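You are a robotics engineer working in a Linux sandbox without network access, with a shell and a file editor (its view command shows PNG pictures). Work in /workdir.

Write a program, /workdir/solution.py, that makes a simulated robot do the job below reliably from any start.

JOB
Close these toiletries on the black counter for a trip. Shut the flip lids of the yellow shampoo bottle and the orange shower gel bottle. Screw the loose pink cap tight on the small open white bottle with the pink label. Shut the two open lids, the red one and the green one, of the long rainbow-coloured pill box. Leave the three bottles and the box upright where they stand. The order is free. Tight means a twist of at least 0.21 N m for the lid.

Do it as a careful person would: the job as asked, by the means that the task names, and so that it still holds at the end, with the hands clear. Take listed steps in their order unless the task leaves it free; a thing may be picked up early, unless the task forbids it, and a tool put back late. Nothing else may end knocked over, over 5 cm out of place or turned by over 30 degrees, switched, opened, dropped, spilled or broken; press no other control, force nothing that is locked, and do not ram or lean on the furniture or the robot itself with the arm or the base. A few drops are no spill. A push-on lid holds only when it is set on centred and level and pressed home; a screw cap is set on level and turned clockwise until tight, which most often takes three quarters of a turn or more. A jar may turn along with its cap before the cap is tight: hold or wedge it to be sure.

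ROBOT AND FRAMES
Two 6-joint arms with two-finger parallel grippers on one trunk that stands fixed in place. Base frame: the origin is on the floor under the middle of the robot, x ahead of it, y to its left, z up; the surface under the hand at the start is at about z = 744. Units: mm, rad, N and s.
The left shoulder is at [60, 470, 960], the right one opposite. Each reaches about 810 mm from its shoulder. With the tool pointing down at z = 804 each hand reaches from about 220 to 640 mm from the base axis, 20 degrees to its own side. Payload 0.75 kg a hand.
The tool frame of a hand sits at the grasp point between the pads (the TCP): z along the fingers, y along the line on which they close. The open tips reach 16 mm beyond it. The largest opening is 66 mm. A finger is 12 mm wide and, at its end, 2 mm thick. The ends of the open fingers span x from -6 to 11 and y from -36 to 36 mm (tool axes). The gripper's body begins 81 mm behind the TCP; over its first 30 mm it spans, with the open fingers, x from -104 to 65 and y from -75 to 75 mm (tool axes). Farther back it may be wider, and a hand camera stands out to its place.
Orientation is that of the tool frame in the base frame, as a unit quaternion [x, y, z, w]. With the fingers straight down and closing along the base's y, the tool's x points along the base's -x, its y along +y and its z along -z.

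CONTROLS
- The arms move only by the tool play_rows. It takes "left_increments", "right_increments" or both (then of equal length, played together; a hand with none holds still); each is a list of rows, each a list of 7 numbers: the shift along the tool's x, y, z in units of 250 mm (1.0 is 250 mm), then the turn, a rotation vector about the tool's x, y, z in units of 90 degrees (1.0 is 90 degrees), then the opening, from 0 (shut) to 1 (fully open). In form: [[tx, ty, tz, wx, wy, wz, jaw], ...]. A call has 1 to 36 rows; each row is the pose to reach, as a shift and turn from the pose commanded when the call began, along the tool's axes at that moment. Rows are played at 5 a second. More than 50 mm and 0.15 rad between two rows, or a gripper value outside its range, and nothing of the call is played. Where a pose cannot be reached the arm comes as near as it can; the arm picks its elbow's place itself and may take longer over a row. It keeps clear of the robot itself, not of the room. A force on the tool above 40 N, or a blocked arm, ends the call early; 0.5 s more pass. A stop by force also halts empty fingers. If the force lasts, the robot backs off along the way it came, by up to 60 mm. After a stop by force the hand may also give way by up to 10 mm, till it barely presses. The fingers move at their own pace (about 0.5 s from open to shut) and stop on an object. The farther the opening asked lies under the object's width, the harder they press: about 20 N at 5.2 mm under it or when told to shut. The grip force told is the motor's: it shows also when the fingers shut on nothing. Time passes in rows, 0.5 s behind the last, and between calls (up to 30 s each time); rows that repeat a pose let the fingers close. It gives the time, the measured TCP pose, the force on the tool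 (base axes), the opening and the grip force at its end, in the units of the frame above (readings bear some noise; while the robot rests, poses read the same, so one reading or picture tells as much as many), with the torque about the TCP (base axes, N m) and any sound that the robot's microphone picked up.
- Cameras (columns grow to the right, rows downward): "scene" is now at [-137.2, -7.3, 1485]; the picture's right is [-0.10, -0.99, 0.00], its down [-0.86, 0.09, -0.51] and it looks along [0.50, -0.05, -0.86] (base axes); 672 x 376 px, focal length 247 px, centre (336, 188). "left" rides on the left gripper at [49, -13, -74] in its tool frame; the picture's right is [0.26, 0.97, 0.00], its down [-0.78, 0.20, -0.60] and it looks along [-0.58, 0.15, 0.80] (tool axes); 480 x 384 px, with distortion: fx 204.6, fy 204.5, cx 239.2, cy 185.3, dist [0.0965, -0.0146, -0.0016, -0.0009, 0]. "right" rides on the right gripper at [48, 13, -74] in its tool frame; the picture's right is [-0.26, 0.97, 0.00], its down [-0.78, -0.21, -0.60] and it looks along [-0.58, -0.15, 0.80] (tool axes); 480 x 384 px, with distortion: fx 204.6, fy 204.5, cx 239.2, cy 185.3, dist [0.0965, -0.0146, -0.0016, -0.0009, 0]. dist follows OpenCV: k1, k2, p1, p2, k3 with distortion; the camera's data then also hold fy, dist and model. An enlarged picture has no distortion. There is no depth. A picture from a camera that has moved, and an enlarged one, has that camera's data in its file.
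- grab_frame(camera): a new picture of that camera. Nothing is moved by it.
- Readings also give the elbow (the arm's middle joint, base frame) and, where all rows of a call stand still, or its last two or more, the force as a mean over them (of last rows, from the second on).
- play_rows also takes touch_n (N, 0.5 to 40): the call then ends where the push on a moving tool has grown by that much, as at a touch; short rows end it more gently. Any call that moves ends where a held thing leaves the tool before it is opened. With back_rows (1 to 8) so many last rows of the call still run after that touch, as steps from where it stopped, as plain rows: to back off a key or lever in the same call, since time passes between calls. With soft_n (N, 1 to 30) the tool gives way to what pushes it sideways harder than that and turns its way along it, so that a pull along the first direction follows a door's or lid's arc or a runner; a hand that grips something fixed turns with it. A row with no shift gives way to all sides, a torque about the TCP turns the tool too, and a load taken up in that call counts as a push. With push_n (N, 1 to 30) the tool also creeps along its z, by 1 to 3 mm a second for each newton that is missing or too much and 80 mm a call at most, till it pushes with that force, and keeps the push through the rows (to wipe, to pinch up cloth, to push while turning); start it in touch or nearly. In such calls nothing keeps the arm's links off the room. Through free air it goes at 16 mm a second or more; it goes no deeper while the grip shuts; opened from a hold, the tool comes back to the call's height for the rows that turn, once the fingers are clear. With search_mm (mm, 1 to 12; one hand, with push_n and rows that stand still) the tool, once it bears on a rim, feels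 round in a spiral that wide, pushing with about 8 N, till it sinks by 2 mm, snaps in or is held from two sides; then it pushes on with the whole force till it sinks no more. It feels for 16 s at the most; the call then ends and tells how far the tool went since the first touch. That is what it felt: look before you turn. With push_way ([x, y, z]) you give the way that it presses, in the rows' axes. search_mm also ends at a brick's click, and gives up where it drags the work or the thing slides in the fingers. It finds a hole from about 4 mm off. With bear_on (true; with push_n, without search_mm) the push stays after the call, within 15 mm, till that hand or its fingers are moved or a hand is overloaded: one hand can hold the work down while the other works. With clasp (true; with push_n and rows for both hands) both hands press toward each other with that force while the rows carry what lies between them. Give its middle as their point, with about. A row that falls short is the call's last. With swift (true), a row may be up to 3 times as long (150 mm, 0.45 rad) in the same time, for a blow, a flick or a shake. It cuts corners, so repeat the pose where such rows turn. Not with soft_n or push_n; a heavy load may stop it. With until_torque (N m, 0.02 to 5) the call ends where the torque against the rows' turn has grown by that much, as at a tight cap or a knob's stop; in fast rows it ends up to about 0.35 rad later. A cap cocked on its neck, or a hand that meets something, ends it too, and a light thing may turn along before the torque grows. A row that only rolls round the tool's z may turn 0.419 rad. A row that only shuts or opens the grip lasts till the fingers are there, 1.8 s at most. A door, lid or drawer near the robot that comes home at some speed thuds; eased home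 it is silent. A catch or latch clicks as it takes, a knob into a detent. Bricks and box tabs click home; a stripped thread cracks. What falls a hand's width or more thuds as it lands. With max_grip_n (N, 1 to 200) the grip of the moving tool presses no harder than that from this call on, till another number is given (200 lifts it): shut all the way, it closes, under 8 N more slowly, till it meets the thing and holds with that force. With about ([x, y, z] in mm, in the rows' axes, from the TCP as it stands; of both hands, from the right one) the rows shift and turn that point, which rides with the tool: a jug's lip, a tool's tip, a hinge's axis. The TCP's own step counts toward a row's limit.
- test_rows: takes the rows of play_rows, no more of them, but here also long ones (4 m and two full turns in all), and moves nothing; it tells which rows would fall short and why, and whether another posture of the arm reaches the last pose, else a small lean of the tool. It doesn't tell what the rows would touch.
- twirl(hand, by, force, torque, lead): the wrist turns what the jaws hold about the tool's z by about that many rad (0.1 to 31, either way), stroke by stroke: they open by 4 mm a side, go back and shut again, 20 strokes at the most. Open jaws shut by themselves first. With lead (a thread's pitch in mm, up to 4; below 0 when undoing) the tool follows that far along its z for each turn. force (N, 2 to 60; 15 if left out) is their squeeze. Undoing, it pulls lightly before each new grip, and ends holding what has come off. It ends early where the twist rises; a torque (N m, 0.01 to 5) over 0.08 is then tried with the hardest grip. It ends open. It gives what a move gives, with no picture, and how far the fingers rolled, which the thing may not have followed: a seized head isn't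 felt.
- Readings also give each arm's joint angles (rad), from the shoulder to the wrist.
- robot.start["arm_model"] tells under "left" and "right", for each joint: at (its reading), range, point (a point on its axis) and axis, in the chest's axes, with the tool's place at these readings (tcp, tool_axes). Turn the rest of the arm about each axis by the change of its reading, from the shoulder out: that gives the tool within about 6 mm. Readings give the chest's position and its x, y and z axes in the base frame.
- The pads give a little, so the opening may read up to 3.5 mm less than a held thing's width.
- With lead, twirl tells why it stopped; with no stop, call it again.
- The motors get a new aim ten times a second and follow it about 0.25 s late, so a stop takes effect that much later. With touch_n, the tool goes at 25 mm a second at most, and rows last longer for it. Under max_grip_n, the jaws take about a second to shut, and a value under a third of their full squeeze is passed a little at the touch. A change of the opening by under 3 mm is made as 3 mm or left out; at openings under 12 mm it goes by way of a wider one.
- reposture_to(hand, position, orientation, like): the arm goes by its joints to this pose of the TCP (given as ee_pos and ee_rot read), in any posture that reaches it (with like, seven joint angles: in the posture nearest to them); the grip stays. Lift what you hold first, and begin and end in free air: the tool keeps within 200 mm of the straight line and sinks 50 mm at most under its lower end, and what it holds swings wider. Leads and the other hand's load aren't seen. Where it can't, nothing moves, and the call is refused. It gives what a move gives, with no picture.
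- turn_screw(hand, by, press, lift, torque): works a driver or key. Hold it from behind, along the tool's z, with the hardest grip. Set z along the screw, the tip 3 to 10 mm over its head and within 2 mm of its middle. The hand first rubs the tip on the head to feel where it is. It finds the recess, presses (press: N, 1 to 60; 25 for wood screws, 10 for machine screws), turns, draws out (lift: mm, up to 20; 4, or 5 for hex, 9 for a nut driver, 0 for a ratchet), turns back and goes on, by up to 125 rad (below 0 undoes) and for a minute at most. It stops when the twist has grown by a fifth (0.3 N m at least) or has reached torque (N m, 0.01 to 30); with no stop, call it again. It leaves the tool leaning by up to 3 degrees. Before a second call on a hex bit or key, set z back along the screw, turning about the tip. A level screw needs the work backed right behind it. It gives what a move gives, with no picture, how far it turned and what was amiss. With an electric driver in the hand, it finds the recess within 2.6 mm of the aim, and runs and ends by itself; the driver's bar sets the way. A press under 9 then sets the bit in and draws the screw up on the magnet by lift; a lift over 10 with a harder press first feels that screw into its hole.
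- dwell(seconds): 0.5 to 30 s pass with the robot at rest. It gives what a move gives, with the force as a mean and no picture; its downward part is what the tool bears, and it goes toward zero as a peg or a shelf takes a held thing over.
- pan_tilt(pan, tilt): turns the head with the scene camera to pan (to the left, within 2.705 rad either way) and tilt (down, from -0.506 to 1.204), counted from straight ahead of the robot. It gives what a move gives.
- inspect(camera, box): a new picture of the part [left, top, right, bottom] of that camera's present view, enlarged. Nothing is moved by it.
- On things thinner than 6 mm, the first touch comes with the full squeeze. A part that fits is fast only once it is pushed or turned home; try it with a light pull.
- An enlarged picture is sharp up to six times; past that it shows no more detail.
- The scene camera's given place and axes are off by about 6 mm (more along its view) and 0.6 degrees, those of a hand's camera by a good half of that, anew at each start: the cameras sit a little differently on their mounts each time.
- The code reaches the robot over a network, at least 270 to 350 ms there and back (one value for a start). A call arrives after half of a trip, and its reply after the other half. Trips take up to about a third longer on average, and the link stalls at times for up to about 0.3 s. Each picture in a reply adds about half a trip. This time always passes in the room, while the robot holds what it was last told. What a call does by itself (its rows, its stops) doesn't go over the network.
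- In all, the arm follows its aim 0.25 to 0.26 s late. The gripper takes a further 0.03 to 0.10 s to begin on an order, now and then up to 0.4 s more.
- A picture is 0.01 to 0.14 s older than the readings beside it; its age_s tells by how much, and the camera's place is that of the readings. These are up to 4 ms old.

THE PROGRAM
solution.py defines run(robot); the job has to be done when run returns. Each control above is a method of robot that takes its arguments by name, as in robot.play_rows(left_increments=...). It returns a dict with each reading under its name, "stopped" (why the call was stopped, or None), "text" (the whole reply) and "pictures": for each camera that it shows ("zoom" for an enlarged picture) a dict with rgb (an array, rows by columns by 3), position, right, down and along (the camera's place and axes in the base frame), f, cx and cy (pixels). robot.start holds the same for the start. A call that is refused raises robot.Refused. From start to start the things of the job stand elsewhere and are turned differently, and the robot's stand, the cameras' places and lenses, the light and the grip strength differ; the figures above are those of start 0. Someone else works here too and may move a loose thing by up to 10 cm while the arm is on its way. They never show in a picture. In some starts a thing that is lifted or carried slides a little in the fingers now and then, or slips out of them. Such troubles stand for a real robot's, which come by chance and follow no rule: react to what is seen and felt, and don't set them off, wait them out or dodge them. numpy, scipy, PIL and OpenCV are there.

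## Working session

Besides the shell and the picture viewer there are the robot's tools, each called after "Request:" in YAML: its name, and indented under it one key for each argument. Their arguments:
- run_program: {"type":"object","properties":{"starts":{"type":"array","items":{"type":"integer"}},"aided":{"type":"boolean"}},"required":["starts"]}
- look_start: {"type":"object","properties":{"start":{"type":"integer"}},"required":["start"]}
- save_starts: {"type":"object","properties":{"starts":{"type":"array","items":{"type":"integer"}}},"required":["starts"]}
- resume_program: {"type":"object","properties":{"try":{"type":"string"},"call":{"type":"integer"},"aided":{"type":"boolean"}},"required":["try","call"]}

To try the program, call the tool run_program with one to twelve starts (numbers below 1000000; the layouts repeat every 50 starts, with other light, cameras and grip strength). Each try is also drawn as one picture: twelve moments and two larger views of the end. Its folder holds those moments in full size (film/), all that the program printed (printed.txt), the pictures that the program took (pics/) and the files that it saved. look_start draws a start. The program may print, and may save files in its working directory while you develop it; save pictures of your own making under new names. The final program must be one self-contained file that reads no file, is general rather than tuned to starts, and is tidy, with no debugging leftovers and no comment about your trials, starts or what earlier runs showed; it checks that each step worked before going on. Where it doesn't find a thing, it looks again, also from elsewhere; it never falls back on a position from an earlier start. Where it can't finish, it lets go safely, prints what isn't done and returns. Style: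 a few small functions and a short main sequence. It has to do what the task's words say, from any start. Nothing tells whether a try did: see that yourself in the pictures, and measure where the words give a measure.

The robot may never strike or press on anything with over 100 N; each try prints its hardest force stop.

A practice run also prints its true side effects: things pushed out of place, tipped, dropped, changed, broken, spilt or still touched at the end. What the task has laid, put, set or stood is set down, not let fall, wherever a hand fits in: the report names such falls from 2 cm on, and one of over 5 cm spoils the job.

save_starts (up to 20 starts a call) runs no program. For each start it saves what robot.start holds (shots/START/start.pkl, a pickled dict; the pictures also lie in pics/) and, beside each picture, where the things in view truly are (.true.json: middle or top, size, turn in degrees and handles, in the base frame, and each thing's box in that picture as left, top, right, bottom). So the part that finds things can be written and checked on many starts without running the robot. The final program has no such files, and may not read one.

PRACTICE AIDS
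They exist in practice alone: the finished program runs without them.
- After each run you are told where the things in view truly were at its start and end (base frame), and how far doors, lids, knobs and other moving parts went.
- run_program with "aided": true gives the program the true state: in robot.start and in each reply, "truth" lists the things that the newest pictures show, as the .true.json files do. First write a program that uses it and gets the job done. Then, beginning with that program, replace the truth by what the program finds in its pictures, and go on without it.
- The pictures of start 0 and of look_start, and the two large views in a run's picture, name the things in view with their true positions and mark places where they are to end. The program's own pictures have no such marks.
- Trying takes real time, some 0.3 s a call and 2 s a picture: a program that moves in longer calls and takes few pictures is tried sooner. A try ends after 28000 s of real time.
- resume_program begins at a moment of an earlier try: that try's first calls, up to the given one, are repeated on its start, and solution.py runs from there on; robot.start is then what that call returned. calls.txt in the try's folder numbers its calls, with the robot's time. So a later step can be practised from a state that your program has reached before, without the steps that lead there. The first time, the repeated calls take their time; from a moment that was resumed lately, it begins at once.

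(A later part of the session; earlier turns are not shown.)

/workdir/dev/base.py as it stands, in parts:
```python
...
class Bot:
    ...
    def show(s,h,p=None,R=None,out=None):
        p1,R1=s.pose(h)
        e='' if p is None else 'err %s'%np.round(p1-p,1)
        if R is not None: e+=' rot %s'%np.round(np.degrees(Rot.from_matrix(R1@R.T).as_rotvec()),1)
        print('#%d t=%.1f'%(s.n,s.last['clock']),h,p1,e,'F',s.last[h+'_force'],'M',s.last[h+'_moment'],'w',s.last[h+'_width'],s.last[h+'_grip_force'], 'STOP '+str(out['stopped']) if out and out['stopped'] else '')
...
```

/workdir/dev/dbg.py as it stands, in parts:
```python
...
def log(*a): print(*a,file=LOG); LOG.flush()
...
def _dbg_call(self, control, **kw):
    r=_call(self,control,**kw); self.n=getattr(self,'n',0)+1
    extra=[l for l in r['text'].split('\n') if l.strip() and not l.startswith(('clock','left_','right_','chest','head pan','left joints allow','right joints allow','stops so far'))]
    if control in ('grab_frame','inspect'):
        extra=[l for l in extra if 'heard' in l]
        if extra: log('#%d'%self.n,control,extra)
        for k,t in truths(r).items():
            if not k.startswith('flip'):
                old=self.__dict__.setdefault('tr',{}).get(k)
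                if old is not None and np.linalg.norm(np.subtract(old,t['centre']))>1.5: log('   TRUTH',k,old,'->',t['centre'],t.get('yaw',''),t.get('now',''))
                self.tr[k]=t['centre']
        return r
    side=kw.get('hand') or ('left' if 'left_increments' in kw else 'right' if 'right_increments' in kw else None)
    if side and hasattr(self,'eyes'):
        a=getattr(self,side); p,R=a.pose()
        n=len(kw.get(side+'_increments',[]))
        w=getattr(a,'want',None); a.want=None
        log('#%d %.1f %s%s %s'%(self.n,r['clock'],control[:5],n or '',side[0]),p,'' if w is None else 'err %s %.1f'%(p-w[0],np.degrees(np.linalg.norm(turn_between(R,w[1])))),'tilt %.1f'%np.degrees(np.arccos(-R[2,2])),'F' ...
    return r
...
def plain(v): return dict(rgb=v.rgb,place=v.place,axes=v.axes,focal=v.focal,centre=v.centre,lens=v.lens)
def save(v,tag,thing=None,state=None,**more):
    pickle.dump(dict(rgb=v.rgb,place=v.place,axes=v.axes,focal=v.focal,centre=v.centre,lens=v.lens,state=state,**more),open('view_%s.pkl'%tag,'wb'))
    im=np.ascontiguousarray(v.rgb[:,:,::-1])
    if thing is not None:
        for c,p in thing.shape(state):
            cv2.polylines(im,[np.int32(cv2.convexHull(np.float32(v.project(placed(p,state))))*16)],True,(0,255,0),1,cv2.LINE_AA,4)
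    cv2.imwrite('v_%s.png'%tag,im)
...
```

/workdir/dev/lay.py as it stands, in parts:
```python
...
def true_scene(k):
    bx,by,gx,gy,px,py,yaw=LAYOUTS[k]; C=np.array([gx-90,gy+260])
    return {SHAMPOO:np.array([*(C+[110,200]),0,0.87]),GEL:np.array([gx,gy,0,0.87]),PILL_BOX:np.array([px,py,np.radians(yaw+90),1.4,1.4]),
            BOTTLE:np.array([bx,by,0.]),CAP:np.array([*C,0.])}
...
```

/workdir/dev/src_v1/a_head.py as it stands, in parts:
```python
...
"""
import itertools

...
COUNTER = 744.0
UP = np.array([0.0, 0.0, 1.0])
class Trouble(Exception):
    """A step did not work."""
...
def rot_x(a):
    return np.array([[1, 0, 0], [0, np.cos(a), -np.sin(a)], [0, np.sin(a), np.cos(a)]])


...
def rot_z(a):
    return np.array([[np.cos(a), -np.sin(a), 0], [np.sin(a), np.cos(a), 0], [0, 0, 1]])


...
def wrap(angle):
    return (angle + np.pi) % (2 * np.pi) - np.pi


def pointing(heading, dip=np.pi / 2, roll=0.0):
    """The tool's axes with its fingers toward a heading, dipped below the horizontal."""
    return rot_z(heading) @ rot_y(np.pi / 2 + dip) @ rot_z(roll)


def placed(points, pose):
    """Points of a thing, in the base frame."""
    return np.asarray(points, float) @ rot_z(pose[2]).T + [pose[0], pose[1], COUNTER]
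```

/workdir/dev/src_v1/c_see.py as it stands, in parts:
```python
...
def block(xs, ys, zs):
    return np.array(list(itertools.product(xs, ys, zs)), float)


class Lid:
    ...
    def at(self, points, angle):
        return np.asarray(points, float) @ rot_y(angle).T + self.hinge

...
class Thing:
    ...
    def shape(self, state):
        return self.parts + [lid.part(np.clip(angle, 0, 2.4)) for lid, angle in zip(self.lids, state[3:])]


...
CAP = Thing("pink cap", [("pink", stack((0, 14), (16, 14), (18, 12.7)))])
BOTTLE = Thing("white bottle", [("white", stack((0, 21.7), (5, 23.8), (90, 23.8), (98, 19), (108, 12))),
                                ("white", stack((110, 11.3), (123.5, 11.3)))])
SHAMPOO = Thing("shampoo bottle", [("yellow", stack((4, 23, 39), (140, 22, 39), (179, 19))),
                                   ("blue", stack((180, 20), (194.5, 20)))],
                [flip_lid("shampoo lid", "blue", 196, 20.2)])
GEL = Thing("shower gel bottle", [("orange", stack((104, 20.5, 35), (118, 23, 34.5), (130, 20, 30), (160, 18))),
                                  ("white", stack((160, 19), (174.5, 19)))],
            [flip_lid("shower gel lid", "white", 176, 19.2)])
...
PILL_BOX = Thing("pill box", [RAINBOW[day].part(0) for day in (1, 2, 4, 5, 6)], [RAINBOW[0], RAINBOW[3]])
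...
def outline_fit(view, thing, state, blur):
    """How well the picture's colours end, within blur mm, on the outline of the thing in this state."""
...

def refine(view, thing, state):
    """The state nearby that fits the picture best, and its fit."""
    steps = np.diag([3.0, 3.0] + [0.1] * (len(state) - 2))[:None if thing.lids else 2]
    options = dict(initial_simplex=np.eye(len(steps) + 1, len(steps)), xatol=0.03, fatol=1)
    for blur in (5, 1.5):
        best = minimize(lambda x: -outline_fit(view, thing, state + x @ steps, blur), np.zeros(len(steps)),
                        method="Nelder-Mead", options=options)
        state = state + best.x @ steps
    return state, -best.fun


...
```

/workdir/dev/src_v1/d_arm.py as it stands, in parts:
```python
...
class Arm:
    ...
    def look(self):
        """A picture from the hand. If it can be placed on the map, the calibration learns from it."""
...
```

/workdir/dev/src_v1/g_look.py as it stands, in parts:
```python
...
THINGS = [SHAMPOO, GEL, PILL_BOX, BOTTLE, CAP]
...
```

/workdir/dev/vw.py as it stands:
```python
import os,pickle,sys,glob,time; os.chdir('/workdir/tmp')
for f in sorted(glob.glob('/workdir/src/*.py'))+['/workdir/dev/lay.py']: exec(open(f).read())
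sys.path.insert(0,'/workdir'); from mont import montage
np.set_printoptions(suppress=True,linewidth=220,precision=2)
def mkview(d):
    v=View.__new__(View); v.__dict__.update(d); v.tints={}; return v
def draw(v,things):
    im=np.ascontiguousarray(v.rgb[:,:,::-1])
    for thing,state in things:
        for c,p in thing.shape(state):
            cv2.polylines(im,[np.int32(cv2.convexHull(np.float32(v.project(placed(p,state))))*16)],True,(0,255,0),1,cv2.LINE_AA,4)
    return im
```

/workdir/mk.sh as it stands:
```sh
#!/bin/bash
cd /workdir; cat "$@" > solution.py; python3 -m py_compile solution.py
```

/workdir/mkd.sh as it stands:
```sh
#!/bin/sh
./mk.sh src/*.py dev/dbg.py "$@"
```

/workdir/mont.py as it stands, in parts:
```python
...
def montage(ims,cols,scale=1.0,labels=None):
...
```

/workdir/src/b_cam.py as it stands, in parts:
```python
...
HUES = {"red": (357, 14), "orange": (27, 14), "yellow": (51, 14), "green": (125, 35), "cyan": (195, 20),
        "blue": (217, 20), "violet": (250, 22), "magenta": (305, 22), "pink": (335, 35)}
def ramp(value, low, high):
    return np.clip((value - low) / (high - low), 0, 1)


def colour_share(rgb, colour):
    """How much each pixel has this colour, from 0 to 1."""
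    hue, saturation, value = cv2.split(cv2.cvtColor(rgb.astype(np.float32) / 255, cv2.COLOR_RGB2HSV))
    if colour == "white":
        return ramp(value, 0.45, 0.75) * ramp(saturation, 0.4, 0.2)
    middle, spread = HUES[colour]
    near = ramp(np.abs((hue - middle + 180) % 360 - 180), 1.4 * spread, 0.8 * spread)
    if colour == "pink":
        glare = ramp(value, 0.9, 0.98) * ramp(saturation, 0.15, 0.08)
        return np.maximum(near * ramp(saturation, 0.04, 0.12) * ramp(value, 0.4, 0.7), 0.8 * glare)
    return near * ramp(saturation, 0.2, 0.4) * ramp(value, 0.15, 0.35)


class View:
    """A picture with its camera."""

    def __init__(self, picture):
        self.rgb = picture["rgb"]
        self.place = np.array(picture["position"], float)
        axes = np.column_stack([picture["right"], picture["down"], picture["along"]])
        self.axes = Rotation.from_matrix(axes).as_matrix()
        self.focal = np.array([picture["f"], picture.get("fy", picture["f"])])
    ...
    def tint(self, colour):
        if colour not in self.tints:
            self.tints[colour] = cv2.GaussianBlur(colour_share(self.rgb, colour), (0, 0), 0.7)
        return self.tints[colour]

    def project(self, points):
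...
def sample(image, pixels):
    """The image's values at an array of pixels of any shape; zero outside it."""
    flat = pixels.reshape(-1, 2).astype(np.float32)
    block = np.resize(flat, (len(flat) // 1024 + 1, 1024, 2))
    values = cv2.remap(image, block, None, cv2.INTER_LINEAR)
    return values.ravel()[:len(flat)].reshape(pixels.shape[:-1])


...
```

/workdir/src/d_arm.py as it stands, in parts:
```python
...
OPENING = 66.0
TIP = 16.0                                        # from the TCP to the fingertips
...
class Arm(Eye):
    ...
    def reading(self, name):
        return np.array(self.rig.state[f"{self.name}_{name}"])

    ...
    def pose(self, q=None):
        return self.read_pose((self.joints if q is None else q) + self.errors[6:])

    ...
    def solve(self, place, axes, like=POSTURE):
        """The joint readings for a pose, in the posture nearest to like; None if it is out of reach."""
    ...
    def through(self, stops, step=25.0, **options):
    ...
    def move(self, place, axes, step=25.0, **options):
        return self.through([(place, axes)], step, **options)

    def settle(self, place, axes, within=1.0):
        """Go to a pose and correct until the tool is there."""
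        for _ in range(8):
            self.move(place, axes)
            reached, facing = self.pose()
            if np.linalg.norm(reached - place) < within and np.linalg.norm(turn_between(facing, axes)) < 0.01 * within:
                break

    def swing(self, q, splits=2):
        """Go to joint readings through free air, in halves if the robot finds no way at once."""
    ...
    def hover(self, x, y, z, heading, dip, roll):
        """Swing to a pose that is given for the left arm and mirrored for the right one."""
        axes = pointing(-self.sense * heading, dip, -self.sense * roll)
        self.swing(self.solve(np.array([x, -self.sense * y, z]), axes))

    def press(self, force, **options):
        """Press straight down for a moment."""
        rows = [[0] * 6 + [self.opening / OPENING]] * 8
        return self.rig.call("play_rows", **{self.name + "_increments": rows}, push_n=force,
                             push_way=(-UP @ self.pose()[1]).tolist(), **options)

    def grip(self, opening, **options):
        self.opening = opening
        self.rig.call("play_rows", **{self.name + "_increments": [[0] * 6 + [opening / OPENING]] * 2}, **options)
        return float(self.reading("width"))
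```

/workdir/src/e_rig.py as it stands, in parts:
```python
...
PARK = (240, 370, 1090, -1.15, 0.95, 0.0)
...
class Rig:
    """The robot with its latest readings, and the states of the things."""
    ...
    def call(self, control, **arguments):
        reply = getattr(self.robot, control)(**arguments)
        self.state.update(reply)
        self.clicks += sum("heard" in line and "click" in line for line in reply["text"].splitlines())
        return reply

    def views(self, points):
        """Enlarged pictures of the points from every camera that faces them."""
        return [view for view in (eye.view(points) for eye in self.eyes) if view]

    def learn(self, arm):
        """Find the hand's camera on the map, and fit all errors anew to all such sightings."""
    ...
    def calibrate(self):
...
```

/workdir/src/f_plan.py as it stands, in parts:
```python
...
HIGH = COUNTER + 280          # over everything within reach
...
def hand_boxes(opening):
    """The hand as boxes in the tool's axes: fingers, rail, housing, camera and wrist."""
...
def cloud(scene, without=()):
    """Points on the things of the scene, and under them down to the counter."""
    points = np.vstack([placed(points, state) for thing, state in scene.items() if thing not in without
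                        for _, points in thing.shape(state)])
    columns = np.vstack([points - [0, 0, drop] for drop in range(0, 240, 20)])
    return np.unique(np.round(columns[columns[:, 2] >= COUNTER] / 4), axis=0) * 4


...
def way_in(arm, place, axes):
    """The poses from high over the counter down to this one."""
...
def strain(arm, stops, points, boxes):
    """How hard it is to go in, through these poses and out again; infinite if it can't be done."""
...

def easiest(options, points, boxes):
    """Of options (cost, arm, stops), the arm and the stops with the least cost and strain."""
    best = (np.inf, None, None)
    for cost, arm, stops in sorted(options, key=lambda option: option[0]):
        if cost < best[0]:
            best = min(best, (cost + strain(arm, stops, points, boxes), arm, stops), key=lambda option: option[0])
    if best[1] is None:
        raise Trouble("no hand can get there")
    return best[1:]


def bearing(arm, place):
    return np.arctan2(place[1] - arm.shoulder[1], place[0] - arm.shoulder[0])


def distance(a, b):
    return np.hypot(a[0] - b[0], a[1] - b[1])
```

View /workdir/tmp/m.png

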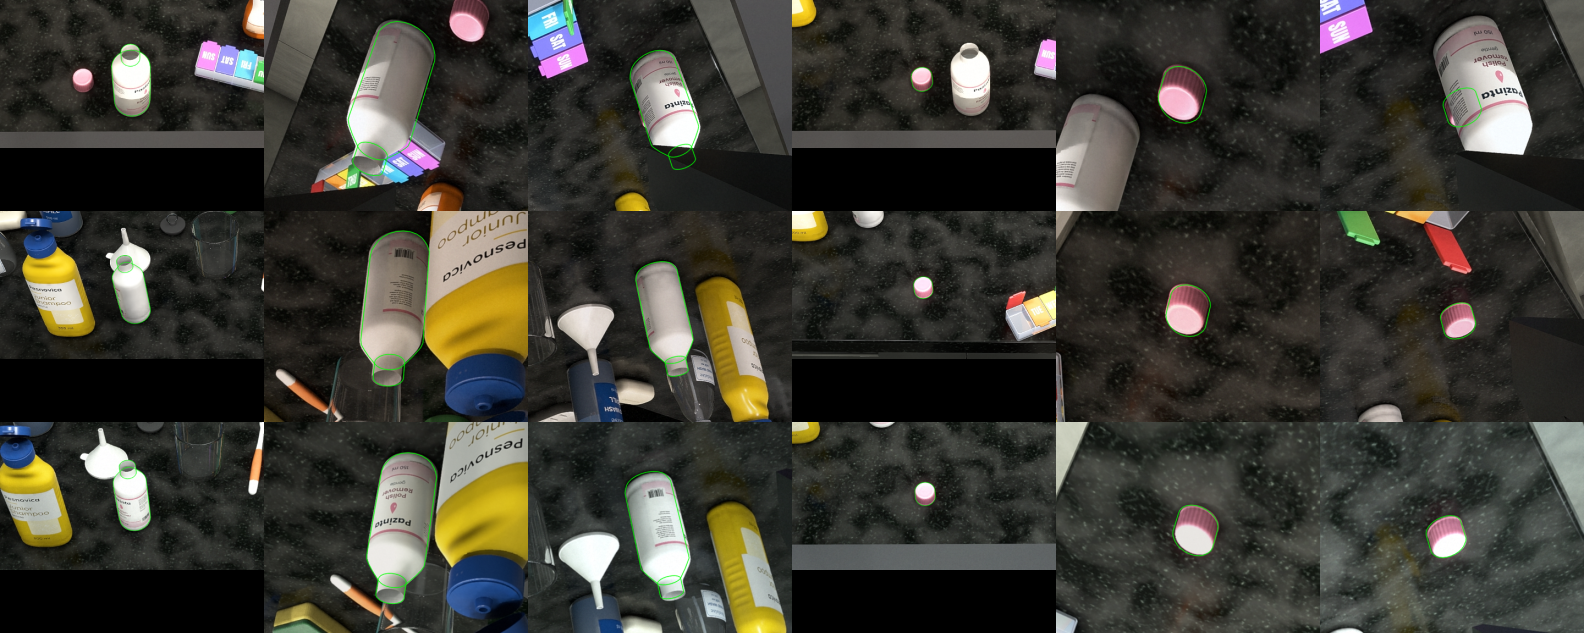

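```bash
cd /workdir && python3 - <<'EOF'
s=open('/workdir/src/b_cam.py').read()
a=s.index('    if colour == "white":'); b=s.index('class View')
s=s[:a]+'''    ground = np.percentile(value, 35)
    light = ramp(value, min(1.4 * ground + 0.04, 0.55), min(2.4 * ground + 0.12, 0.9))
    if colour == "white":
        return light * ramp(saturation, 0.4, 0.25)
    middle, spread = HUES[colour]
    near = ramp(np.abs((hue - middle + 180) % 360 - 180), 1.4 * spread, 0.8 * spread)
    if colour == "pink":
        glare = ramp(value, 0.8, 0.95) * ramp(saturation, 0.2, 0.12)
        return np.maximum(near * ramp(saturation, 0.06, 0.18) * light, 0.7 * glare)
    return near * ramp(saturation, 0.15, 0.4) * ramp(value, 0.15, 0.35)


'''+s[b:]
open('/workdir/src/b_cam.py','w').write(s)
s=open('/workdir/src/c_see.py').read()
a=s.index('def refine(')
s=s[:a]+'''def fit(views, thing, state, blur=1.5):
    return sum(outline_fit(view, thing, state, blur) for view in views)


def polish(score, steps):
    """The multiple of the steps at which score(step, blur) peaks, and that score."""
    found = np.zeros(steps.shape[1])
    options = dict(initial_simplex=np.eye(len(steps) + 1, len(steps)), xatol=0.03, fatol=1)
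    for blur in (5, 1.5):
        best = minimize(lambda x: -score(found + x @ steps, blur), np.zeros(len(steps)), method="Nelder-Mead",
                        options=options)
        found = found + best.x @ steps
    return found, -best.fun


def refine(views, thing, state):
    """The state nearby that fits the pictures best, and its fit."""
    steps = np.diag([3.0, 3.0] + [0.1] * (len(state) - 2))[:None if thing.lids else 2]
    step, score = polish(lambda step, blur: fit(views, thing, state + step, blur), steps)
    return state + step, score


def with_lids(views, thing, pose):
    """The pose followed by the angle that fits each lid best."""
    state = np.append(pose[:3], np.zeros(len(thing.lids)))
    for lid in np.eye(len(state))[3:]:
        state = max((state + lid * a for a in np.arange(0, 2.4, 0.2)), key=lambda s: fit(views, thing, s, 4))
    return state


def find(views, thing, spots):
    """The state of the thing, near one of the spots, that fits the pictures best, and its fit."""
    yaws = np.arange(-np.pi, np.pi, np.pi / 16) if thing.lids else [0.0]
    poses = []
    for yaw in yaws:
        probes = [(c, (0.4 * p.mean(0) + 0.6 * p[::len(p) // 6 | 1]) @ rot_z(yaw).T) for c, p in thing.parts]
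        inside = sum(sample(v.tint(c), v.project(spots[:, None] + p)).mean(1) for c, p in probes for v in views)
        poses += [np.array([x, y, yaw]) for x, y, _ in spots[np.argsort(-inside)[:256 // len(yaws)]]]
    poses = sorted(poses, key=lambda pose: fit(views, thing, pose, 6))[-3:]
    poses += [poses[-1] + [0, 0, yaw] for yaw in yaws[::4] if yaw]
    states = sorted((with_lids(views, thing, pose) for pose in poses), key=lambda s: fit(views, thing, s, 4))
    return max((refine(views, thing, state) for state in states[-2:]), key=lambda result: result[1])


def spots_around(middle, reach, step):
    return block(*(np.arange(m - r, m + r + 1, step) for m, r in zip(middle, reach)), [COUNTER])
'''
open('/workdir/src/c_see.py','w').write(s)
EOF
cat > dev/t4.py <<'EOF'
exec(open('/workdir/dev/vw.py').read())
np.set_printoptions(precision=1)
for d in sorted(glob.glob('/workdir/runs/012_*')):
    D=pickle.load(open(d+'/views.pkl','rb')); sc=true_scene(D['k']); print(d)
    W=[mkview(x) for x in D['wide']]; ALL=spots_around((410,10),(260,450),6)
    for t in THINGS:
        t0=time.process_time(); s0,f0=find(W,t,ALL); t1=time.process_time()
        sw,fw=find(W,t,ALL[np.hypot(*(ALL[:,:2]-s0[:2]).T)>60]); t2=time.process_time()
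        vs=[mkview(x) for x in D[t.name]]; s,f=find(vs,t,spots_around(s0,(16,16),4)); t3=time.process_time()
        ang=lambda s: np.degrees(wrap(s[2:]-sc[t][2:])).round().astype(int) if t.lids else ''
        print('  %-18s wide %.2f'%(t.name,f0),s0[:2]-sc[t][:2],ang(s0),'wrong %.2f'%fw,(sw[:2]-s0[:2]).round(),'zoom %.2f'%f,s[:2]-sc[t][:2],ang(s),[round(float(outline_fit(v,t,s,1.5)),2) for v in vs],'%.1f %.1fs'%(t1-t0,t3-t2))
EOF
OMP_NUM_THREADS=1 python3 dev/t4.py
```

```text
/workdir/runs/012_start19
  shampoo bottle     wide 1.34 [3.7 1.9] [1 1] wrong 0.26 [ 47. 121.] zoom 1.36 [3.3 2.2] [1 1] [0.58, 0.39, 0.4] 2.0 0.8s
  shower gel bottle  wide 1.45 [8.4 1.8] [1 3] wrong 0.22 [181. -26.] zoom 1.62 [8.5 1.4] [1 1] [0.68, 0.44, 0.5] 1.9 0.8s
  pill box           wide 1.06 [10.2  0.6] [ 1 50  0] wrong 0.27 [-13. 104.] zoom 1.29 [9.8 0.1] [ 1 25 -1] [0.77, 0.52] 6.3 1.6s
  white bottle       wide 1.15 [4.5 2. ]  wrong 0.28 [-37. 123.] zoom 1.15 [4.9 2.4]  [0.42, 0.43, 0.3] 0.4 0.2s
  pink cap           wide 1.40 [6.1 0.8]  wrong 0.49 [367. 408.] zoom 1.64 [5.7 1.1]  [0.64, 0.46, 0.53] 0.2 0.1s
/workdir/runs/012_start3
  shampoo bottle     wide 1.42 [-5.8  2.5] [1 1] wrong 0.22 [ 34. 102.] zoom 1.27 [-5.6  2.5] [0 0] [0.44, 0.43, 0.4] 1.5 0.8s
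  shower gel bottle  wide 1.52 [-1.9  4.7] [1 2] wrong 0.27 [ -3. 104.] zoom 1.34 [-1.3  4.7] [2 0] [0.64, 0.24, 0.46] 1.5 0.8s
  pill box           wide 1.69 [-1.6  3.3] [1 1 0] wrong 0.30 [235. -16.] zoom 1.83 [-1.8  3.4] [ 1 -1 -2] [0.54, 0.64, 0.65] 6.0 2.2s
  white bottle       wide 1.16 [-4.9  2.9]  wrong 0.22 [-35.  94.] zoom 1.23 [-4.8  3.1]  [0.32, 0.39, 0.52] 0.4 0.2s
  pink cap           wide 1.72 [-3.5  2.7]  wrong 0.36 [256. 105.] zoom 1.79 [-3.6  2.6]  [0.6, 0.57, 0.62] 0.2 0.1s
/workdir/runs/012_start58
  shampoo bottle     wide 1.41 [-11.5   4.5] [2 1] wrong 0.16 [ 248. -383.] zoom 1.41 [-11.6   4.9] [1 1] [0.58, 0.41, 0.43] 1.4 0.7s
  shower gel bottle  wide 1.40 [-2.9  5.8] [3 2] wrong 0.27 [167. -45.] zoom 1.37 [-2.6  5.7] [3 1] [0.64, 0.24, 0.49] 1.4 0.8s
  pill box           wide 1.41 [-1.8  4. ] [ 0 -2  0] wrong 0.21 [57.  4.] zoom 1.74 [-2.1  4.1] [1 9 0] [0.78, 0.36, 0.59] 4.9 2.7s
  white bottle       wide 1.01 [-6.9  3. ]  wrong 0.28 [  97. -201.] zoom 1.05 [-7.  3.]  [0.45, 0.36, 0.24] 0.4 0.2s
  pink cap           wide 1.04 [-7.3  3.6]  wrong 0.36 [  -2. -330.] zoom 1.20 [-7.8  3.9]  [0.44, 0.59, 0.17] 0.2 0.1s
/workdir/runs/012_start67
  shampoo bottle     wide 1.24 [-4.5  4.6] [2 2] wrong 0.23 [35. 98.] zoom 1.23 [-5.4  5. ] [2 2] [0.55, 0.44, 0.25] 1.6 0.8s
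  shower gel bottle  wide 1.39 [2.9 2.5] [3 4] wrong 0.29 [158. -46.] zoom 1.35 [3.  2.5] [3 1] [0.64, 0.31, 0.4] 2.1 0.8s
  pill box           wide 1.19 [2.9 0.8] [1 3 4] wrong 0.26 [74. 75.] zoom 1.36 [2.4 1.2] [2 1 1] [0.61, 0.25, 0.5] 6.2 2.2s
  white bottle       wide 1.03 [0.  4.1]  wrong 0.26 [-13. 358.] zoom 1.04 [0.6 4.1]  [0.42, 0.4, 0.23] 0.4 0.2s
  pink cap           wide 1.31 [-2.3  3.1]  wrong 0.33 [ -75. -319.] zoom 1.37 [-2.1  3.5]  [0.52, 0.59, 0.26] 0.2 0.1s
/workdir/runs/012_start7
  shampoo bottle     wide 1.26 [-0.4 -1.4] [4 3] wrong 0.32 [24. 61.] zoom 1.22 [-0.1 -1.3] [-1  1] [0.39, 0.42, 0.41] 1.5 0.8s
  shower gel bottle  wide 1.08 [0.4 1.6] [4 3] wrong 0.23 [-101.  199.] zoom 1.09 [0.7 1.4] [1 1] [0.49, 0.19, 0.4] 1.5 0.7s
  pill box           wide 0.63 [3.9 1.1] [-2  0  4] wrong 0.28 [200.  30.] zoom 0.91 [2.3 2.4] [ 1 35  1] [0.21, 0.07, 0.63] 4.9 3.8s
  white bottle       wide 1.25 [0.2 0.2]  wrong 0.37 [  51. -189.] zoom 1.22 [0.3 0.4]  [0.52, 0.31, 0.39] 0.4 0.2s
  pink cap           wide 1.32 [ 1.  -0.8]  wrong 0.37 [ 25. -59.] zoom 1.60 [ 1.  -0.5]  [0.48, 0.42, 0.7] 0.2 0.1s
```

```bash
cd /workdir && rm -f tmp/m.png; python3 - <<'EOF'
exec(open('/workdir/dev/vw.py').read())
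ims=[]
for d in ['19','7']:
    D=pickle.load(open(f'/workdir/runs/012_start{d}/views.pkl','rb')); sc=true_scene(D['k']); t=PILL_BOX
    vs=[mkview(x) for x in D[t.name]]; s,f=find(vs,t,spots_around(sc[t],(16,16),4))
    ims+=[cv2.resize(draw(v,[(t,s)]),(480,384 if v.rgb.shape[1]==480 else 269)) for v in vs]
    for v in vs:
        s1=refine([v],t,sc[t])[0]
        print(d,[round(float(outline_fit(v,t,np.r_[s1[:3],a,s1[4]],3)),2) for a in np.radians(np.arange(0,140,10))])
cv2.imwrite('m.png',montage(ims,3,0.9))
EOF
```

```text
19 [0.89, 0.89, 0.9, 0.9, 0.91, 0.91, 0.92, 0.93, 1.0, 0.92, 0.91, 0.9, 0.86, 0.85]
19 [0.65, 0.65, 0.65, 0.65, 0.65, 0.66, 0.66, 0.66, 0.66, 0.66, 0.66, 0.66, 0.66, 0.66]
7 [0.19, 0.19, 0.19, 0.19, 0.2, 0.2, 0.21, 0.22, 0.24, 0.23, 0.2, 0.22, 0.19, 0.15]
7 [0.8, 0.8, 0.81, 0.81, 0.81, 0.82, 0.82, 0.84, 0.89, 0.81, 0.8, 0.79, 0.79, 0.79]
7 [0.77, 0.76, 0.77, 0.77, 0.78, 0.78, 0.8, 0.86, 0.91, 0.8, 0.77, 0.77, 0.76, 0.7]
```

View /workdir/tmp/m.png

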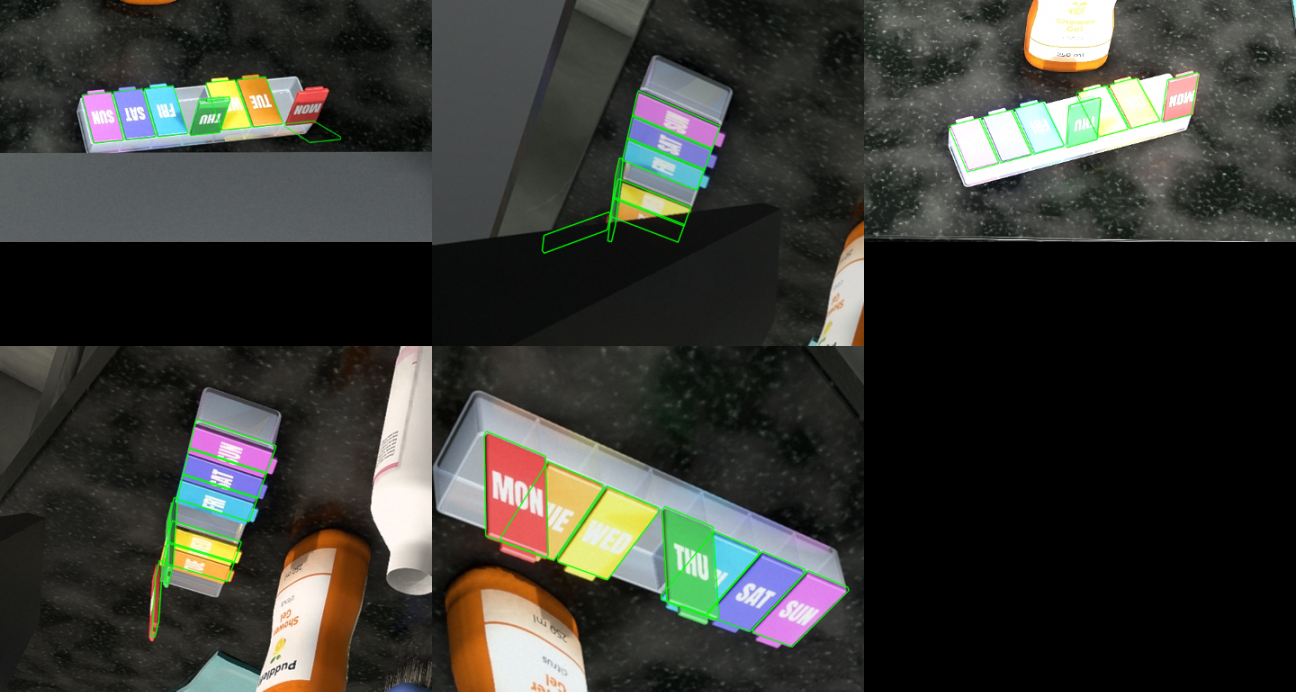

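```bash
cd /workdir && python3 - <<'EOF'
s=open('/workdir/src/c_see.py').read()
s=s.replace('''def with_lids(views, thing, pose):
    """The pose followed by the angle that fits each lid best."""
    state = np.append(pose[:3], np.zeros(len(thing.lids)))
    for lid in np.eye(len(state))[3:]:
        state = max((state + lid * a for a in np.arange(0, 2.4, 0.2)), key=lambda s: fit(views, thing, s, 4))
    return state
''','''def with_lids(views, thing, pose):
    """The pose followed by the angle that fits each lid best."""
    state = np.append(pose[:3], np.zeros(len(thing.lids)))
    for lid in np.eye(len(state))[3:]:
        state = max((state + lid * a for a in np.arange(0, 2.4, 0.12)), key=lambda s: fit(views, thing, s, 4))
    return state


def measure(views, thing, state):
    """Like refine, but with the lids' angles found anew."""
    return refine(views, thing, with_lids(views, thing, refine(views, thing, state)[0]))
''')
s=s.replace('''    states = sorted((with_lids(views, thing, pose) for pose in poses), key=lambda s: fit(views, thing, s, 4))
    return max((refine(views, thing, state) for state in states[-2:]), key=lambda result: result[1])
''','''    states = sorted((with_lids(views, thing, pose) for pose in poses), key=lambda s: fit(views, thing, s, 4))
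    return max((measure(views, thing, state) for state in states[-2:]), key=lambda result: result[1])
''')
open('/workdir/src/c_see.py','w').write(s)
s=open('/workdir/src/f_plan.py').read()
s=s.replace('''def easiest(options, points, boxes):
    """Of options (cost, arm, stops), the arm and the stops with the least cost and strain."""
''','''def easiest(options, points, opening):
    """Of options (cost, arm, stops), the arm and the stops with the least cost and strain."""
    boxes = hand_boxes(opening)
''')
open('/workdir/src/f_plan.py','w').write(s)
EOF
cat > src/g_look.py <<'EOF'


# ---------------------------------------------------------------- finding the things

THINGS = [SHAMPOO, GEL, PILL_BOX, BOTTLE, CAP]
SEEN = 0.7                    # the least fit, summed over the cameras, of a thing in plain sight
AREA = block((200, 600), (-400, 420), (COUNTER, COUNTER + 200))
ELSEWHERE = [(300, 330, 1120, -0.9, 1.25, 0.0), (400, 340, 1130, -1.6, 1.0, 0.0), (230, 230, 1100, -0.4, 1.2, 0.0)]


def zoom_on(rig, thing, state):
    points = np.vstack([points for _, points in thing.shape(np.append(state[:3], [1.5] * len(thing.lids)))])
    return rig.views(placed(np.vstack([points + 25, points - 25]), state))


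def sight(rig, thing):
    """The thing's state and fit in new pictures: where it was last, or else anywhere."""
    if thing in rig.scene:
        state, score = measure(zoom_on(rig, thing, rig.scene[thing]), thing, rig.scene[thing])
        if score > 1.3 * SEEN:
            return state, score
    state, _ = find(rig.views(AREA), thing, spots_around((410, 10), (260, 450), 6))
    return find(zoom_on(rig, thing, state), thing, spots_around(state, (16, 16), 4))


def locate(rig, thing):
    """Bring the thing's state up to date, with both hands free. Look from elsewhere if need be."""
    state, score = sight(rig, thing)
    if score < SEEN:
        for pose in ELSEWHERE:
            for arm in rig.arms:
                arm.hover(*pose)
                rig.learn(arm)
            state, score = sight(rig, thing)
            if score > SEEN:
                break
        for arm in rig.arms:
            arm.hover(*PARK)
    if score < SEEN:
        raise Trouble(f"the {thing.name} is not in sight")
    rig.scene[thing] = state
    return state


def confirm(rig, thing):
    """Check that the thing is still there, and return how far off it is."""
    known = rig.scene[thing]
    state, score = refine(zoom_on(rig, thing, known), thing, known)
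    if score < 0.6 * SEEN or distance(state, known) > 10:
        raise Trouble(f"the {thing.name} has moved")
    rig.scene[thing] = np.append(state[:2], known[2:])
    return np.append(state[:2] - known[:2], 0)
EOF
cat > src/h_lids.py <<'EOF'


# ---------------------------------------------------------------- coming and going

def approach(rig, arm, thing, stops):
    """Go to just short of the first stop, and return how far off the thing is at a last look."""
    high, near, _ = way_in(arm, *stops[0])
    arm.swing(arm.solve(*high))
    shift = confirm(rig, thing)
    arm.opening = OPENING
    arm.move(near[0] + shift, near[1])
    rig.learn(arm)
    return shift + confirm(rig, thing)


def withdraw(arm):
    """Back off along the fingers, rise and park."""
    high, near, _ = way_in(arm, *arm.pose())
    if arm.pose()[0][2] < HIGH:
        arm.move(*near, step=12)
        arm.move(*high)
    arm.hover(*PARK)
    arm.grip(OPENING)


# ---------------------------------------------------------------- the lids

SHUT = 0.25                   # a lid that is seen at a smaller angle is down


def lid_options(rig, state, lid, angle):
    """Ways to sweep a lid shut with the fingertips, from behind it down to its seat."""
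    tips = [lid.at([-0.8 * lid.length, 0, lid.top + 14], angle)]
    tips += [lid.at([-(0.72 + 0.08 * np.sin(a)) * lid.length, 0, lid.top + 5 * np.sin(a)], a)
             for a in np.linspace(angle, 0.05, 7)]
    tips = placed(tips, state)
    for arm in rig.arms:
        for lean, swerve, roll in itertools.product((0, 0.25, 0.5), (0, -0.7, 0.7), np.arange(-2.8, 2.9, 0.4)):
            axes = pointing(bearing(arm, tips[-1]) + swerve, np.pi / 2 - lean, roll)
            if lean or not swerve:
                yield (6 * lean + 0.3 * abs(swerve) + 0.2 * abs(roll) + distance(arm.shoulder, tips[-1]) / 200, arm,
                       [(tip - TIP * axes[:, 2], axes) for tip in tips])


def shut_lid(rig, thing, index):
    state, lid = locate(rig, thing), thing.lids[index]
    arm, stops = easiest(lid_options(rig, state, lid, state[3 + index]), cloud(rig.scene, without=[thing]), 0)
    shift = approach(rig, arm, thing, stops)
    stops = [(place + shift, axes) for place, axes in stops]
    arm.grip(0)
    arm.settle(*stops[0], within=3)
    rig.clicks = 0
    arm.through(stops[1:], step=4)
    for force in (5, 10):
        arm.press(force)
        if rig.clicks:
            break
    place, axes = arm.pose()
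    arm.move(place + 15 * UP, axes, step=8)
    withdraw(arm)
    if locate(rig, thing)[3 + index] > SHUT:
        raise Trouble(f"the {lid.name} is still open")
EOF
cat > src/i_cap.py <<'EOF'


# ---------------------------------------------------------------- carrying

WIDTH = {CAP: 28, BOTTLE: 48}


def grasps(rig, thing, spot):
    """Ways to take the thing at this spot, as cost, arm, place and axes."""
    for arm in rig.arms:
        if thing is BOTTLE:
            for dip, heading in itertools.product((0.3, 0.55, 0.8), np.arange(-1.2, 1.3, 0.3)):
                yield abs(heading) + abs(dip - 0.5), arm, placed([0, 0, 72], spot), pointing(heading, dip)
        else:
            for dip, swerve in itertools.product((np.pi / 2, 1.2, 0.95), np.arange(-2.8, 2.9, 0.4)):
                axes = pointing(bearing(arm, spot) + swerve, dip)
                yield 3 * np.cos(dip) + 0.2 * abs(swerve), arm, placed([0, 0, 12], spot) - 7.5 * axes[:, 2], axes


def plan_carry(rig, thing, goal, without=()):
    """The arm and the stops to carry the thing there, unturned and as low as the way allows."""
    start, points = rig.scene[thing], cloud(rig.scene, without=[thing, *without])
    way = np.append(goal[:2] - start[:2], 0)
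    track = start[:2] + np.linspace(0, 1, 30)[:, None, None] * way[:2]
    under = points[np.linalg.norm(points[:, :2] - track, axis=2).min(0) < WIDTH[thing] / 2 + 12]
    lift = (under[:, 2].max(initial=COUNTER) - COUNTER + 9) * UP
    if lift[2] > 45:
        raise Trouble(f"something tall is in the way of the {thing.name}")
    options = [(cost, arm, [(place + step, axes) for step in (0, lift, way + lift, way)])
               for cost, arm, place, axes in grasps(rig, thing, start)]
    return easiest(options, points, OPENING)


def check_held(arm, thing):
    if abs(arm.reading("width") - WIDTH[thing] + 1.5) > 4:
        raise Trouble(f"the {arm.name} hand does not hold the {thing.name}")


def take(rig, arm, thing, stops):
    """Go to the first stop and shut the fingers on the thing; return how far off it was."""
    shift = approach(rig, arm, thing, stops)
    place, axes = stops[0]
    arm.move(place + shift - 12 * axes[:, 2], axes, step=10)
    arm.settle(place + shift, axes)
    arm.grip(0)
    check_held(arm, thing)
    return shift


def carry(rig, thing, goal):
    """Set the thing down at the goal, unless it is there already."""
    if distance(locate(rig, thing), goal) < 12:
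        return
    arm, stops = plan_carry(rig, thing, goal)
    shift = take(rig, arm, thing, stops)
    arm.through([(stops[1][0] + shift, stops[1][1]), stops[2]], step=10)
    check_held(arm, thing)
    arm.settle(*stops[2], within=2)
    arm.move(stops[3][0] - UP, stops[3][1], step=3)
    rig.scene[thing] = np.append(goal[:2], 0)
    arm.grip(OPENING)
    withdraw(arm)
    if distance(locate(rig, thing), goal) > 12:
        raise Trouble(f"the {thing.name} is not where it was to be set down")


# ---------------------------------------------------------------- the cap

NECK = 123.5                  # the height of the bottle's mouth
BELOW = 19.5                  # from the TCP down to the rim of the held cap
ROOM = 125.0                  # between the held bottle and the waiting cap


def plan_hold(rig, spot, without):
    """The right hand takes the bottle from the side, low enough for the left one to turn above it."""
    options = [(abs(swerve), rig.right, [(placed([0, 0, 74], spot), pointing(bearing(rig.right, spot) + swerve, 0.1))])
               for swerve in np.arange(-0.6, 0.7, 0.2)]
    return easiest(options, cloud(rig.scene, without), OPENING)


def plan_capping(rig, cap, spot):
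    """The left hand takes the cap from above and brings it over the neck."""
    arm, over = rig.left, (NECK + BELOW + 14) * UP
    places = [placed(BELOW * UP, cap), placed(over, cap), placed(over, spot)]
    options = [(0.3 * abs(roll), arm, [(place, pointing(bearing(arm, spot), roll=roll)) for place in places])
               for roll in np.arange(-2.0, 2.1, 0.4)]
    scene = {**rig.scene, BOTTLE: spot}
    return easiest(options, cloud(scene, without=[CAP]), OPENING)


def work_places(rig):
    """Where both hands can work on the bottle, and where the cap can wait for that."""
    bottle, cap = rig.scene[BOTTLE], rig.scene[CAP]
    front = min(state[0] for state in rig.scene.values())
    spots = [bottle] + list(spots_around((front + 100, 120), (100, 160), 20) * [1, 1, 0])
    others = cloud(rig.scene, without=[BOTTLE, CAP])

    def gap(spot):
        return np.linalg.norm(others[:, :2] - spot[:2], axis=1).min()

    def cost(pair):
        spot, wait = pair
        strains = (distance(spot, rig.left.shoulder) - 440, distance(spot, rig.right.shoulder) - 660,
                   distance(wait, rig.left.shoulder) - 480, 110 - gap(spot), 100 - gap(wait))
        carries = [1 + d / 200 for d in (distance(spot, bottle), distance(wait, cap)) if d]
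        return sum((max(0, strain) / 35) ** 2 for strain in strains) + sum(carries)

    pairs = [(spot, wait) for spot in spots for wait in [cap] + spots[1:]
             if ROOM < distance(spot, wait) < (300 if wait is cap else ROOM + 15) and wait[1] > spot[1] - 20]
    for spot, wait in sorted(pairs, key=cost)[:60]:
        planned = copy.copy(rig)
        planned.scene = {**rig.scene, CAP: wait}
        try:
            plan_hold(planned, spot, without=[BOTTLE])
            plan_capping(planned, wait, spot)
            if spot is not bottle:
                plan_carry(planned, BOTTLE, spot)
            if wait is not cap:
                plan_carry(rig, CAP, wait)
            return spot, wait
        except Trouble:
            continue
    raise Trouble("there is no room to work on the white bottle")
EOF
sed -i 's/^import itertools/import copy\nimport itertools/' src/a_head.py
cat > dev/t5.py <<'EOF'
exec(open('/workdir/dev/vw.py').read())
np.set_printoptions(precision=1)
def offline(k):
    class R:
        start=pickle.load(open(f'/workdir/shots/{k}/start.pkl','rb'))
        def __getattr__(self,n): return lambda **kw: dict(text='')
    rig=Rig(R()); rig.scene=true_scene(k)
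    for t in (SHAMPOO,GEL,PILL_BOX): rig.scene[t][3:]=0
    return rig
def desc(arm,stops,pts):
    R=stops[0][1]
    return '%s h%d d%d s%.1f'%(arm.name[0],np.degrees(np.arctan2(*(R[1::-1,2] if R[2,2]>-.99 else -R[1::-1,0]))),np.degrees(np.arcsin(-R[2,2])),strain(arm,stops,pts,hand_boxes(66)))
if __name__=='__main__':
  for k in map(int,sys.argv[1:]) if sys.argv[1:] else range(20):
    rig=offline(k); t0=time.process_time(); home=rig.scene[BOTTLE]; C=rig.scene[CAP]
    try: spot,wait=work_places(rig)
    except Trouble as e: print(k,e); continue
    out=[k,'B',home[:2],'C',C[:2],'W',spot[:2],'dL %d dR %d'%(distance(spot,rig.left.shoulder),distance(spot,rig.right.shoulder))]
    if wait is not C: out+=['wait',wait[:2],desc(*plan_carry(rig,CAP,wait),cloud(rig.scene,[CAP]))]
    rig.scene[CAP]=wait
    if spot is not home:
        a,st=plan_carry(rig,BOTTLE,spot); out+=['carry',desc(a,st,cloud(rig.scene,[BOTTLE])),'lift %d'%(st[1][0]-st[0][0])[2]]
    rig.scene[BOTTLE]=spot
    out+=['hold',desc(*plan_hold(rig,spot,[BOTTLE]),cloud(rig.scene,[BOTTLE])),'cap',desc(*plan_capping(rig,wait,spot),cloud(rig.scene,[CAP]))]
    print(*out,'%.0fs'%(time.process_time()-t0))
EOF
OMP_NUM_THREADS=1 timeout 550 python3 dev/t5.py
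```

```text
0 B [408. -47.] C [340.  90.] W [297. 100.] dL 439 dR 617 wait [417. 140.] l h-30 d90 s0.2 carry l h-17 d31 s1.0 lift 9 hold r h33 d5 s0.2 cap l h-57 d90 s2.9 2s
1 B [491.   8.] C [340.  40.] W [367. 120.] dL 465 dR 665 wait [327. 240.] l h-56 d90 s2.4 carry l h-17 d31 s0.7 lift 9 hold r h39 d5 s0.5 cap l h-117 d90 s2.9 3s
2 B [408.  74.] C [290.  90.] W [330. 120.] dL 442 dR 648 wait [290. 240.] l h-150 d90 s0.8 carry l h0 d31 s0.1 lift 9 hold r h31 d5 s1.6 cap l h-29 d90 s2.6 2s
3 B [480. 189.] C [340.  90.] W [313. 120.] dL 431 dR 641 wait [433. 160.] l h38 d54 s1.9 carry l h34 d31 s1.7 lift 25 hold r h43 d5 s0.1 cap l h-54 d90 s2.9 3s
4 B [496. -65.] C [390.  40.] W [423. 120.] dL 504 dR 692 wait [383. 240.] l h-52 d68 s1.4 carry l h-34 d31 s2.9 lift 9 hold r h46 d5 s1.6 cap l h-43 d90 s4.7 4s
5 B [469.  64.] C [390.  90.] W [364. 120.] dL 463 dR 663 wait [404. 240.] l h19 d54 s0.4 carry l h0 d31 s0.2 lift 9 hold r h51 d5 s0.7 cap l h-26 d90 s2.8 3s
6 B [513.  23.] C [340.  40.] W [354. 120.] dL 457 dR 659 wait [314. 240.] l h-56 d90 s1.1 carry l h-17 d17 s0.1 lift 9 hold r h40 d5 s0.4 cap l h-118 d90 s2.6 2s
7 B [423.  77.] C [390. 140.] W [390. 120.] dL 481 dR 676 wait [430. 240.] l h-22 d68 s4.9 carry l h0 d31 s0.1 lift 9 hold r h49 d5 s1.0 cap l h0 d90 s3.5 3s
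8 B [262.  23.] C [290.  90.] W [262.  80.] dL 439 dR 585 wait [382. 120.] l h-150 d68 s4.6 carry l h0 d31 s0.2 lift 9 hold r h46 d5 s0.0 cap l h-62 d90 s2.6 3s
9 B [496.  69.] C [340.  90.] W [340. 120.] dL 448 dR 653 wait [460. 160.] l h15 d54 s2.4 carry l h0 d31 s0.2 lift 9 hold r h41 d5 s0.2 cap l h-51 d90 s3.8 3s
10 B [509. 180.] C [340. 140.] W [333. 120.] dL 443 dR 650 wait [433. 200.] l h19 d54 s0.3 carry l h0 d31 s0.0 lift 25 hold r h42 d5 s0.2 cap l h-52 d90 s2.4 3s
11 B [481.  49.] C [340.  90.] W [340. 120.] dL 448 dR 653 wait [460. 160.] l h-122 d90 s2.9 carry l h0 d31 s0.2 lift 9 hold r h30 d5 s3.6 cap l h-51 d90 s3.8 3s
12 B [475. -17.] C [340.  90.] W [328. 120.] dL 440 dR 648 wait [448. 160.] l h-99 d90 s1.1 carry l h-17 d31 s0.6 lift 9 hold r h42 d5 s0.3 cap l h-52 d90 s3.3 2s
13 B [446. -43.] C [340.  90.] W [318. 120.] dL 434 dR 643 wait [438. 160.] l h38 d90 s0.4 carry l h-17 d31 s1.2 lift 9 hold r h43 d5 s0.1 cap l h-53 d90 s3.0 2s
14 B [406. -55.] C [340.  90.] W [332. 140.] dL 427 dR 667 wait [292. 260.] l h-99 d90 s0.4 carry l h-17 d31 s0.8 lift 9 hold r h31 d5 s7.5 cap l h-27 d90 s2.6 2s
15 B [448.  57.] C [290.  90.] W [347. 120.] dL 452 dR 656 wait [267. 220.] l h-58 d90 s0.3 carry l h0 d31 s0.2 lift 9 hold r h41 d5 s0.3 cap l h-96 d90 s2.6 1s
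16 B [381.  71.] C [290.  90.] W [311. 100.] dL 447 dR 622 wait [271. 220.] l h32 d68 s0.5 carry l h0 d31 s0.0 lift 9 hold r h43 d5 s0.0 cap l h-32 d90 s2.6 2s
17 B [450. -75.] C [340.  90.] W [311. 100.] dL 447 dR 622 wait [431. 160.] l h-145 d90 s0.4 carry l h-68 d31 s1.8 lift 9 hold r h43 d5 s0.0 cap l h-55 d90 s2.8 2s
18 B [485.  96.] C [390.  40.] W [337. 120.] dL 446 dR 651 wait [377. 240.] l h-6 d54 s0.8 carry l h0 d17 s0.0 lift 9 hold r h41 d5 s0.2 cap l h-51 d90 s2.4 2s
19 B [431. 109.] C [290.  40.] W [326. 120.] dL 439 dR 646 wait [246. 220.] l h-61 d90 s0.4 carry l h0 d17 s0.0 lift 9 hold r h42 d5 s0.1 cap l h-98 d90 s2.6 1s
```

```bash
cd /workdir && python3 - <<'EOF'
s=open('/workdir/dev/dbg.py').read()
a=s.index('def save(')
s=s[:a]+'''def show(rig,what,views,things):
    ims=[]
    for v in views:
        im=np.ascontiguousarray(v.rgb[:,:,::-1])
        for parts in things:
            for c,p in parts:
                cv2.polylines(im,[np.int32(cv2.convexHull(np.float32(v.project(p)))*16)],True,(0,255,0),1,cv2.LINE_AA,4)
        ims.append(np.pad(im,((0,384-im.shape[0]),(0,0),(0,0))))
    if ims: cv2.imwrite('v_%03d_%s.jpg'%(rig.n,what),np.hstack(ims))
    pickle.dump(dict(views=[plain(v) for v in views],left=rig.left.pose(),right=rig.right.pose(),scene={t.name:s for t,s in rig.scene.items()}),open('p_%03d_%s.pkl'%(rig.n,what),'wb'))
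_views=Rig.views
def _dbg_views(self,points):
    self.last=_views(self,points); return self.last
Rig.views=_dbg_views
def note(rig,what,thing,state):
    fits=[round(float(outline_fit(v,thing,state,1.5)),2) for v in rig.last]
    log('    %03d %s %s'%(rig.n,what,thing.name),state[:2],np.degrees(state[2:]).round().astype(int) if thing.lids else '',fits)
    show(rig,what+'_'+thing.name.split()[0],rig.last,[[(c,placed(p,state)) for c,p in thing.shape(state)]])
_sight=sight
def sight(rig,thing):
    r=_sight(rig,thing); note(rig,'sight',thing,r[0]); return r
_confirm=confirm
def confirm(rig,thing):
    try: return _confirm(rig,thing)
    finally: note(rig,'confirm',thing,rig.scene[thing])
_easiest=easiest
def easiest(options,points,opening):
    arm,stops=_easiest(options,points,opening)
    R=stops[0][1]; q=arm.solve(*stops[0])
    log('   plan',arm.name,'z',R[:,2].round(2).tolist(),'x',R[:,0].round(2).tolist(),'strain %.2f'%strain(arm,stops,points,hand_boxes(opening)),'q',q.round(1).tolist())
    return arm,stops
'''
s=s.replace("    if control in ('grab_frame','inspect'):\n","    if r['stopped']: extra=[l for l in extra if l.strip()!=r['stopped'].strip()]\n    if control in ('grab_frame','inspect'):\n")
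open('/workdir/dev/dbg.py','w').write(s)
EOF
cat > dev/e8.py <<'EOF'
def peek(rig,what,spot):
    v=rig.views(placed(block((-35,35),(-35,35),(95,165)),spot)); show(rig,what,v,[])
def run(robot):
    rig=Rig(robot); rig.calibrate()
    for thing in THINGS: locate(rig,thing)
    home=rig.scene[BOTTLE]
    spot,wait=work_places(rig); log('work',spot,wait)
    carry(rig,CAP,wait); carry(rig,BOTTLE,spot)
    spot,cap=rig.scene[BOTTLE],rig.scene[CAP]
    holder,hold=plan_hold(rig,spot,[BOTTLE]); arm,stops=plan_capping(rig,cap,spot)
    take(rig,holder,BOTTLE,hold); log('holder says',holder.pose()[0],'bottle',rig.scene[BOTTLE])
    shift=take(rig,arm,CAP,stops); over,axes=stops[2]
    aside=over-25*axes[:,0]+8*UP
    arm.through([(stops[1][0]+shift,axes),(aside,axes)]); arm.settle(aside,axes); check_held(arm,CAP)
    rig.learn(arm); confirm(rig,BOTTLE); spot=rig.scene[BOTTLE]
    for v in rig.last: log('   single',refine([v],BOTTLE,spot))
    p,R=arm.pose(); capshape=[(c,(q-[0,0,BELOW])@(R@rot_x(np.pi)).T+p) for c,q in CAP.parts]
    show(rig,'inhand',rig.views(p+block((-30,30),(-30,30),(-40,15))),[capshape])
    over=placed((NECK+BELOW+8)*UP,spot)
    arm.settle(over,axes,within=0.6); peek(rig,'over',spot)
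    arm.move(over-30*UP,axes,step=2,touch_n=3); peek(rig,'touch',spot)
    arm.press(6); peek(rig,'press',spot)
    for _ in range(2):
        r=rig.call('twirl',hand='left',by=9.0,force=15,torque=0.28,lead=3); log(r['text']); peek(rig,'twirl',spot)
    arm.aim=arm.joints; arm.opening=OPENING; arm.grip(OPENING); withdraw(arm); peek(rig,'free',spot)
    holder.grip(OPENING); withdraw(holder); peek(rig,'end',spot)
EOF
./mkd.sh dev/e8.py && echo ok
```

```text
ok
```

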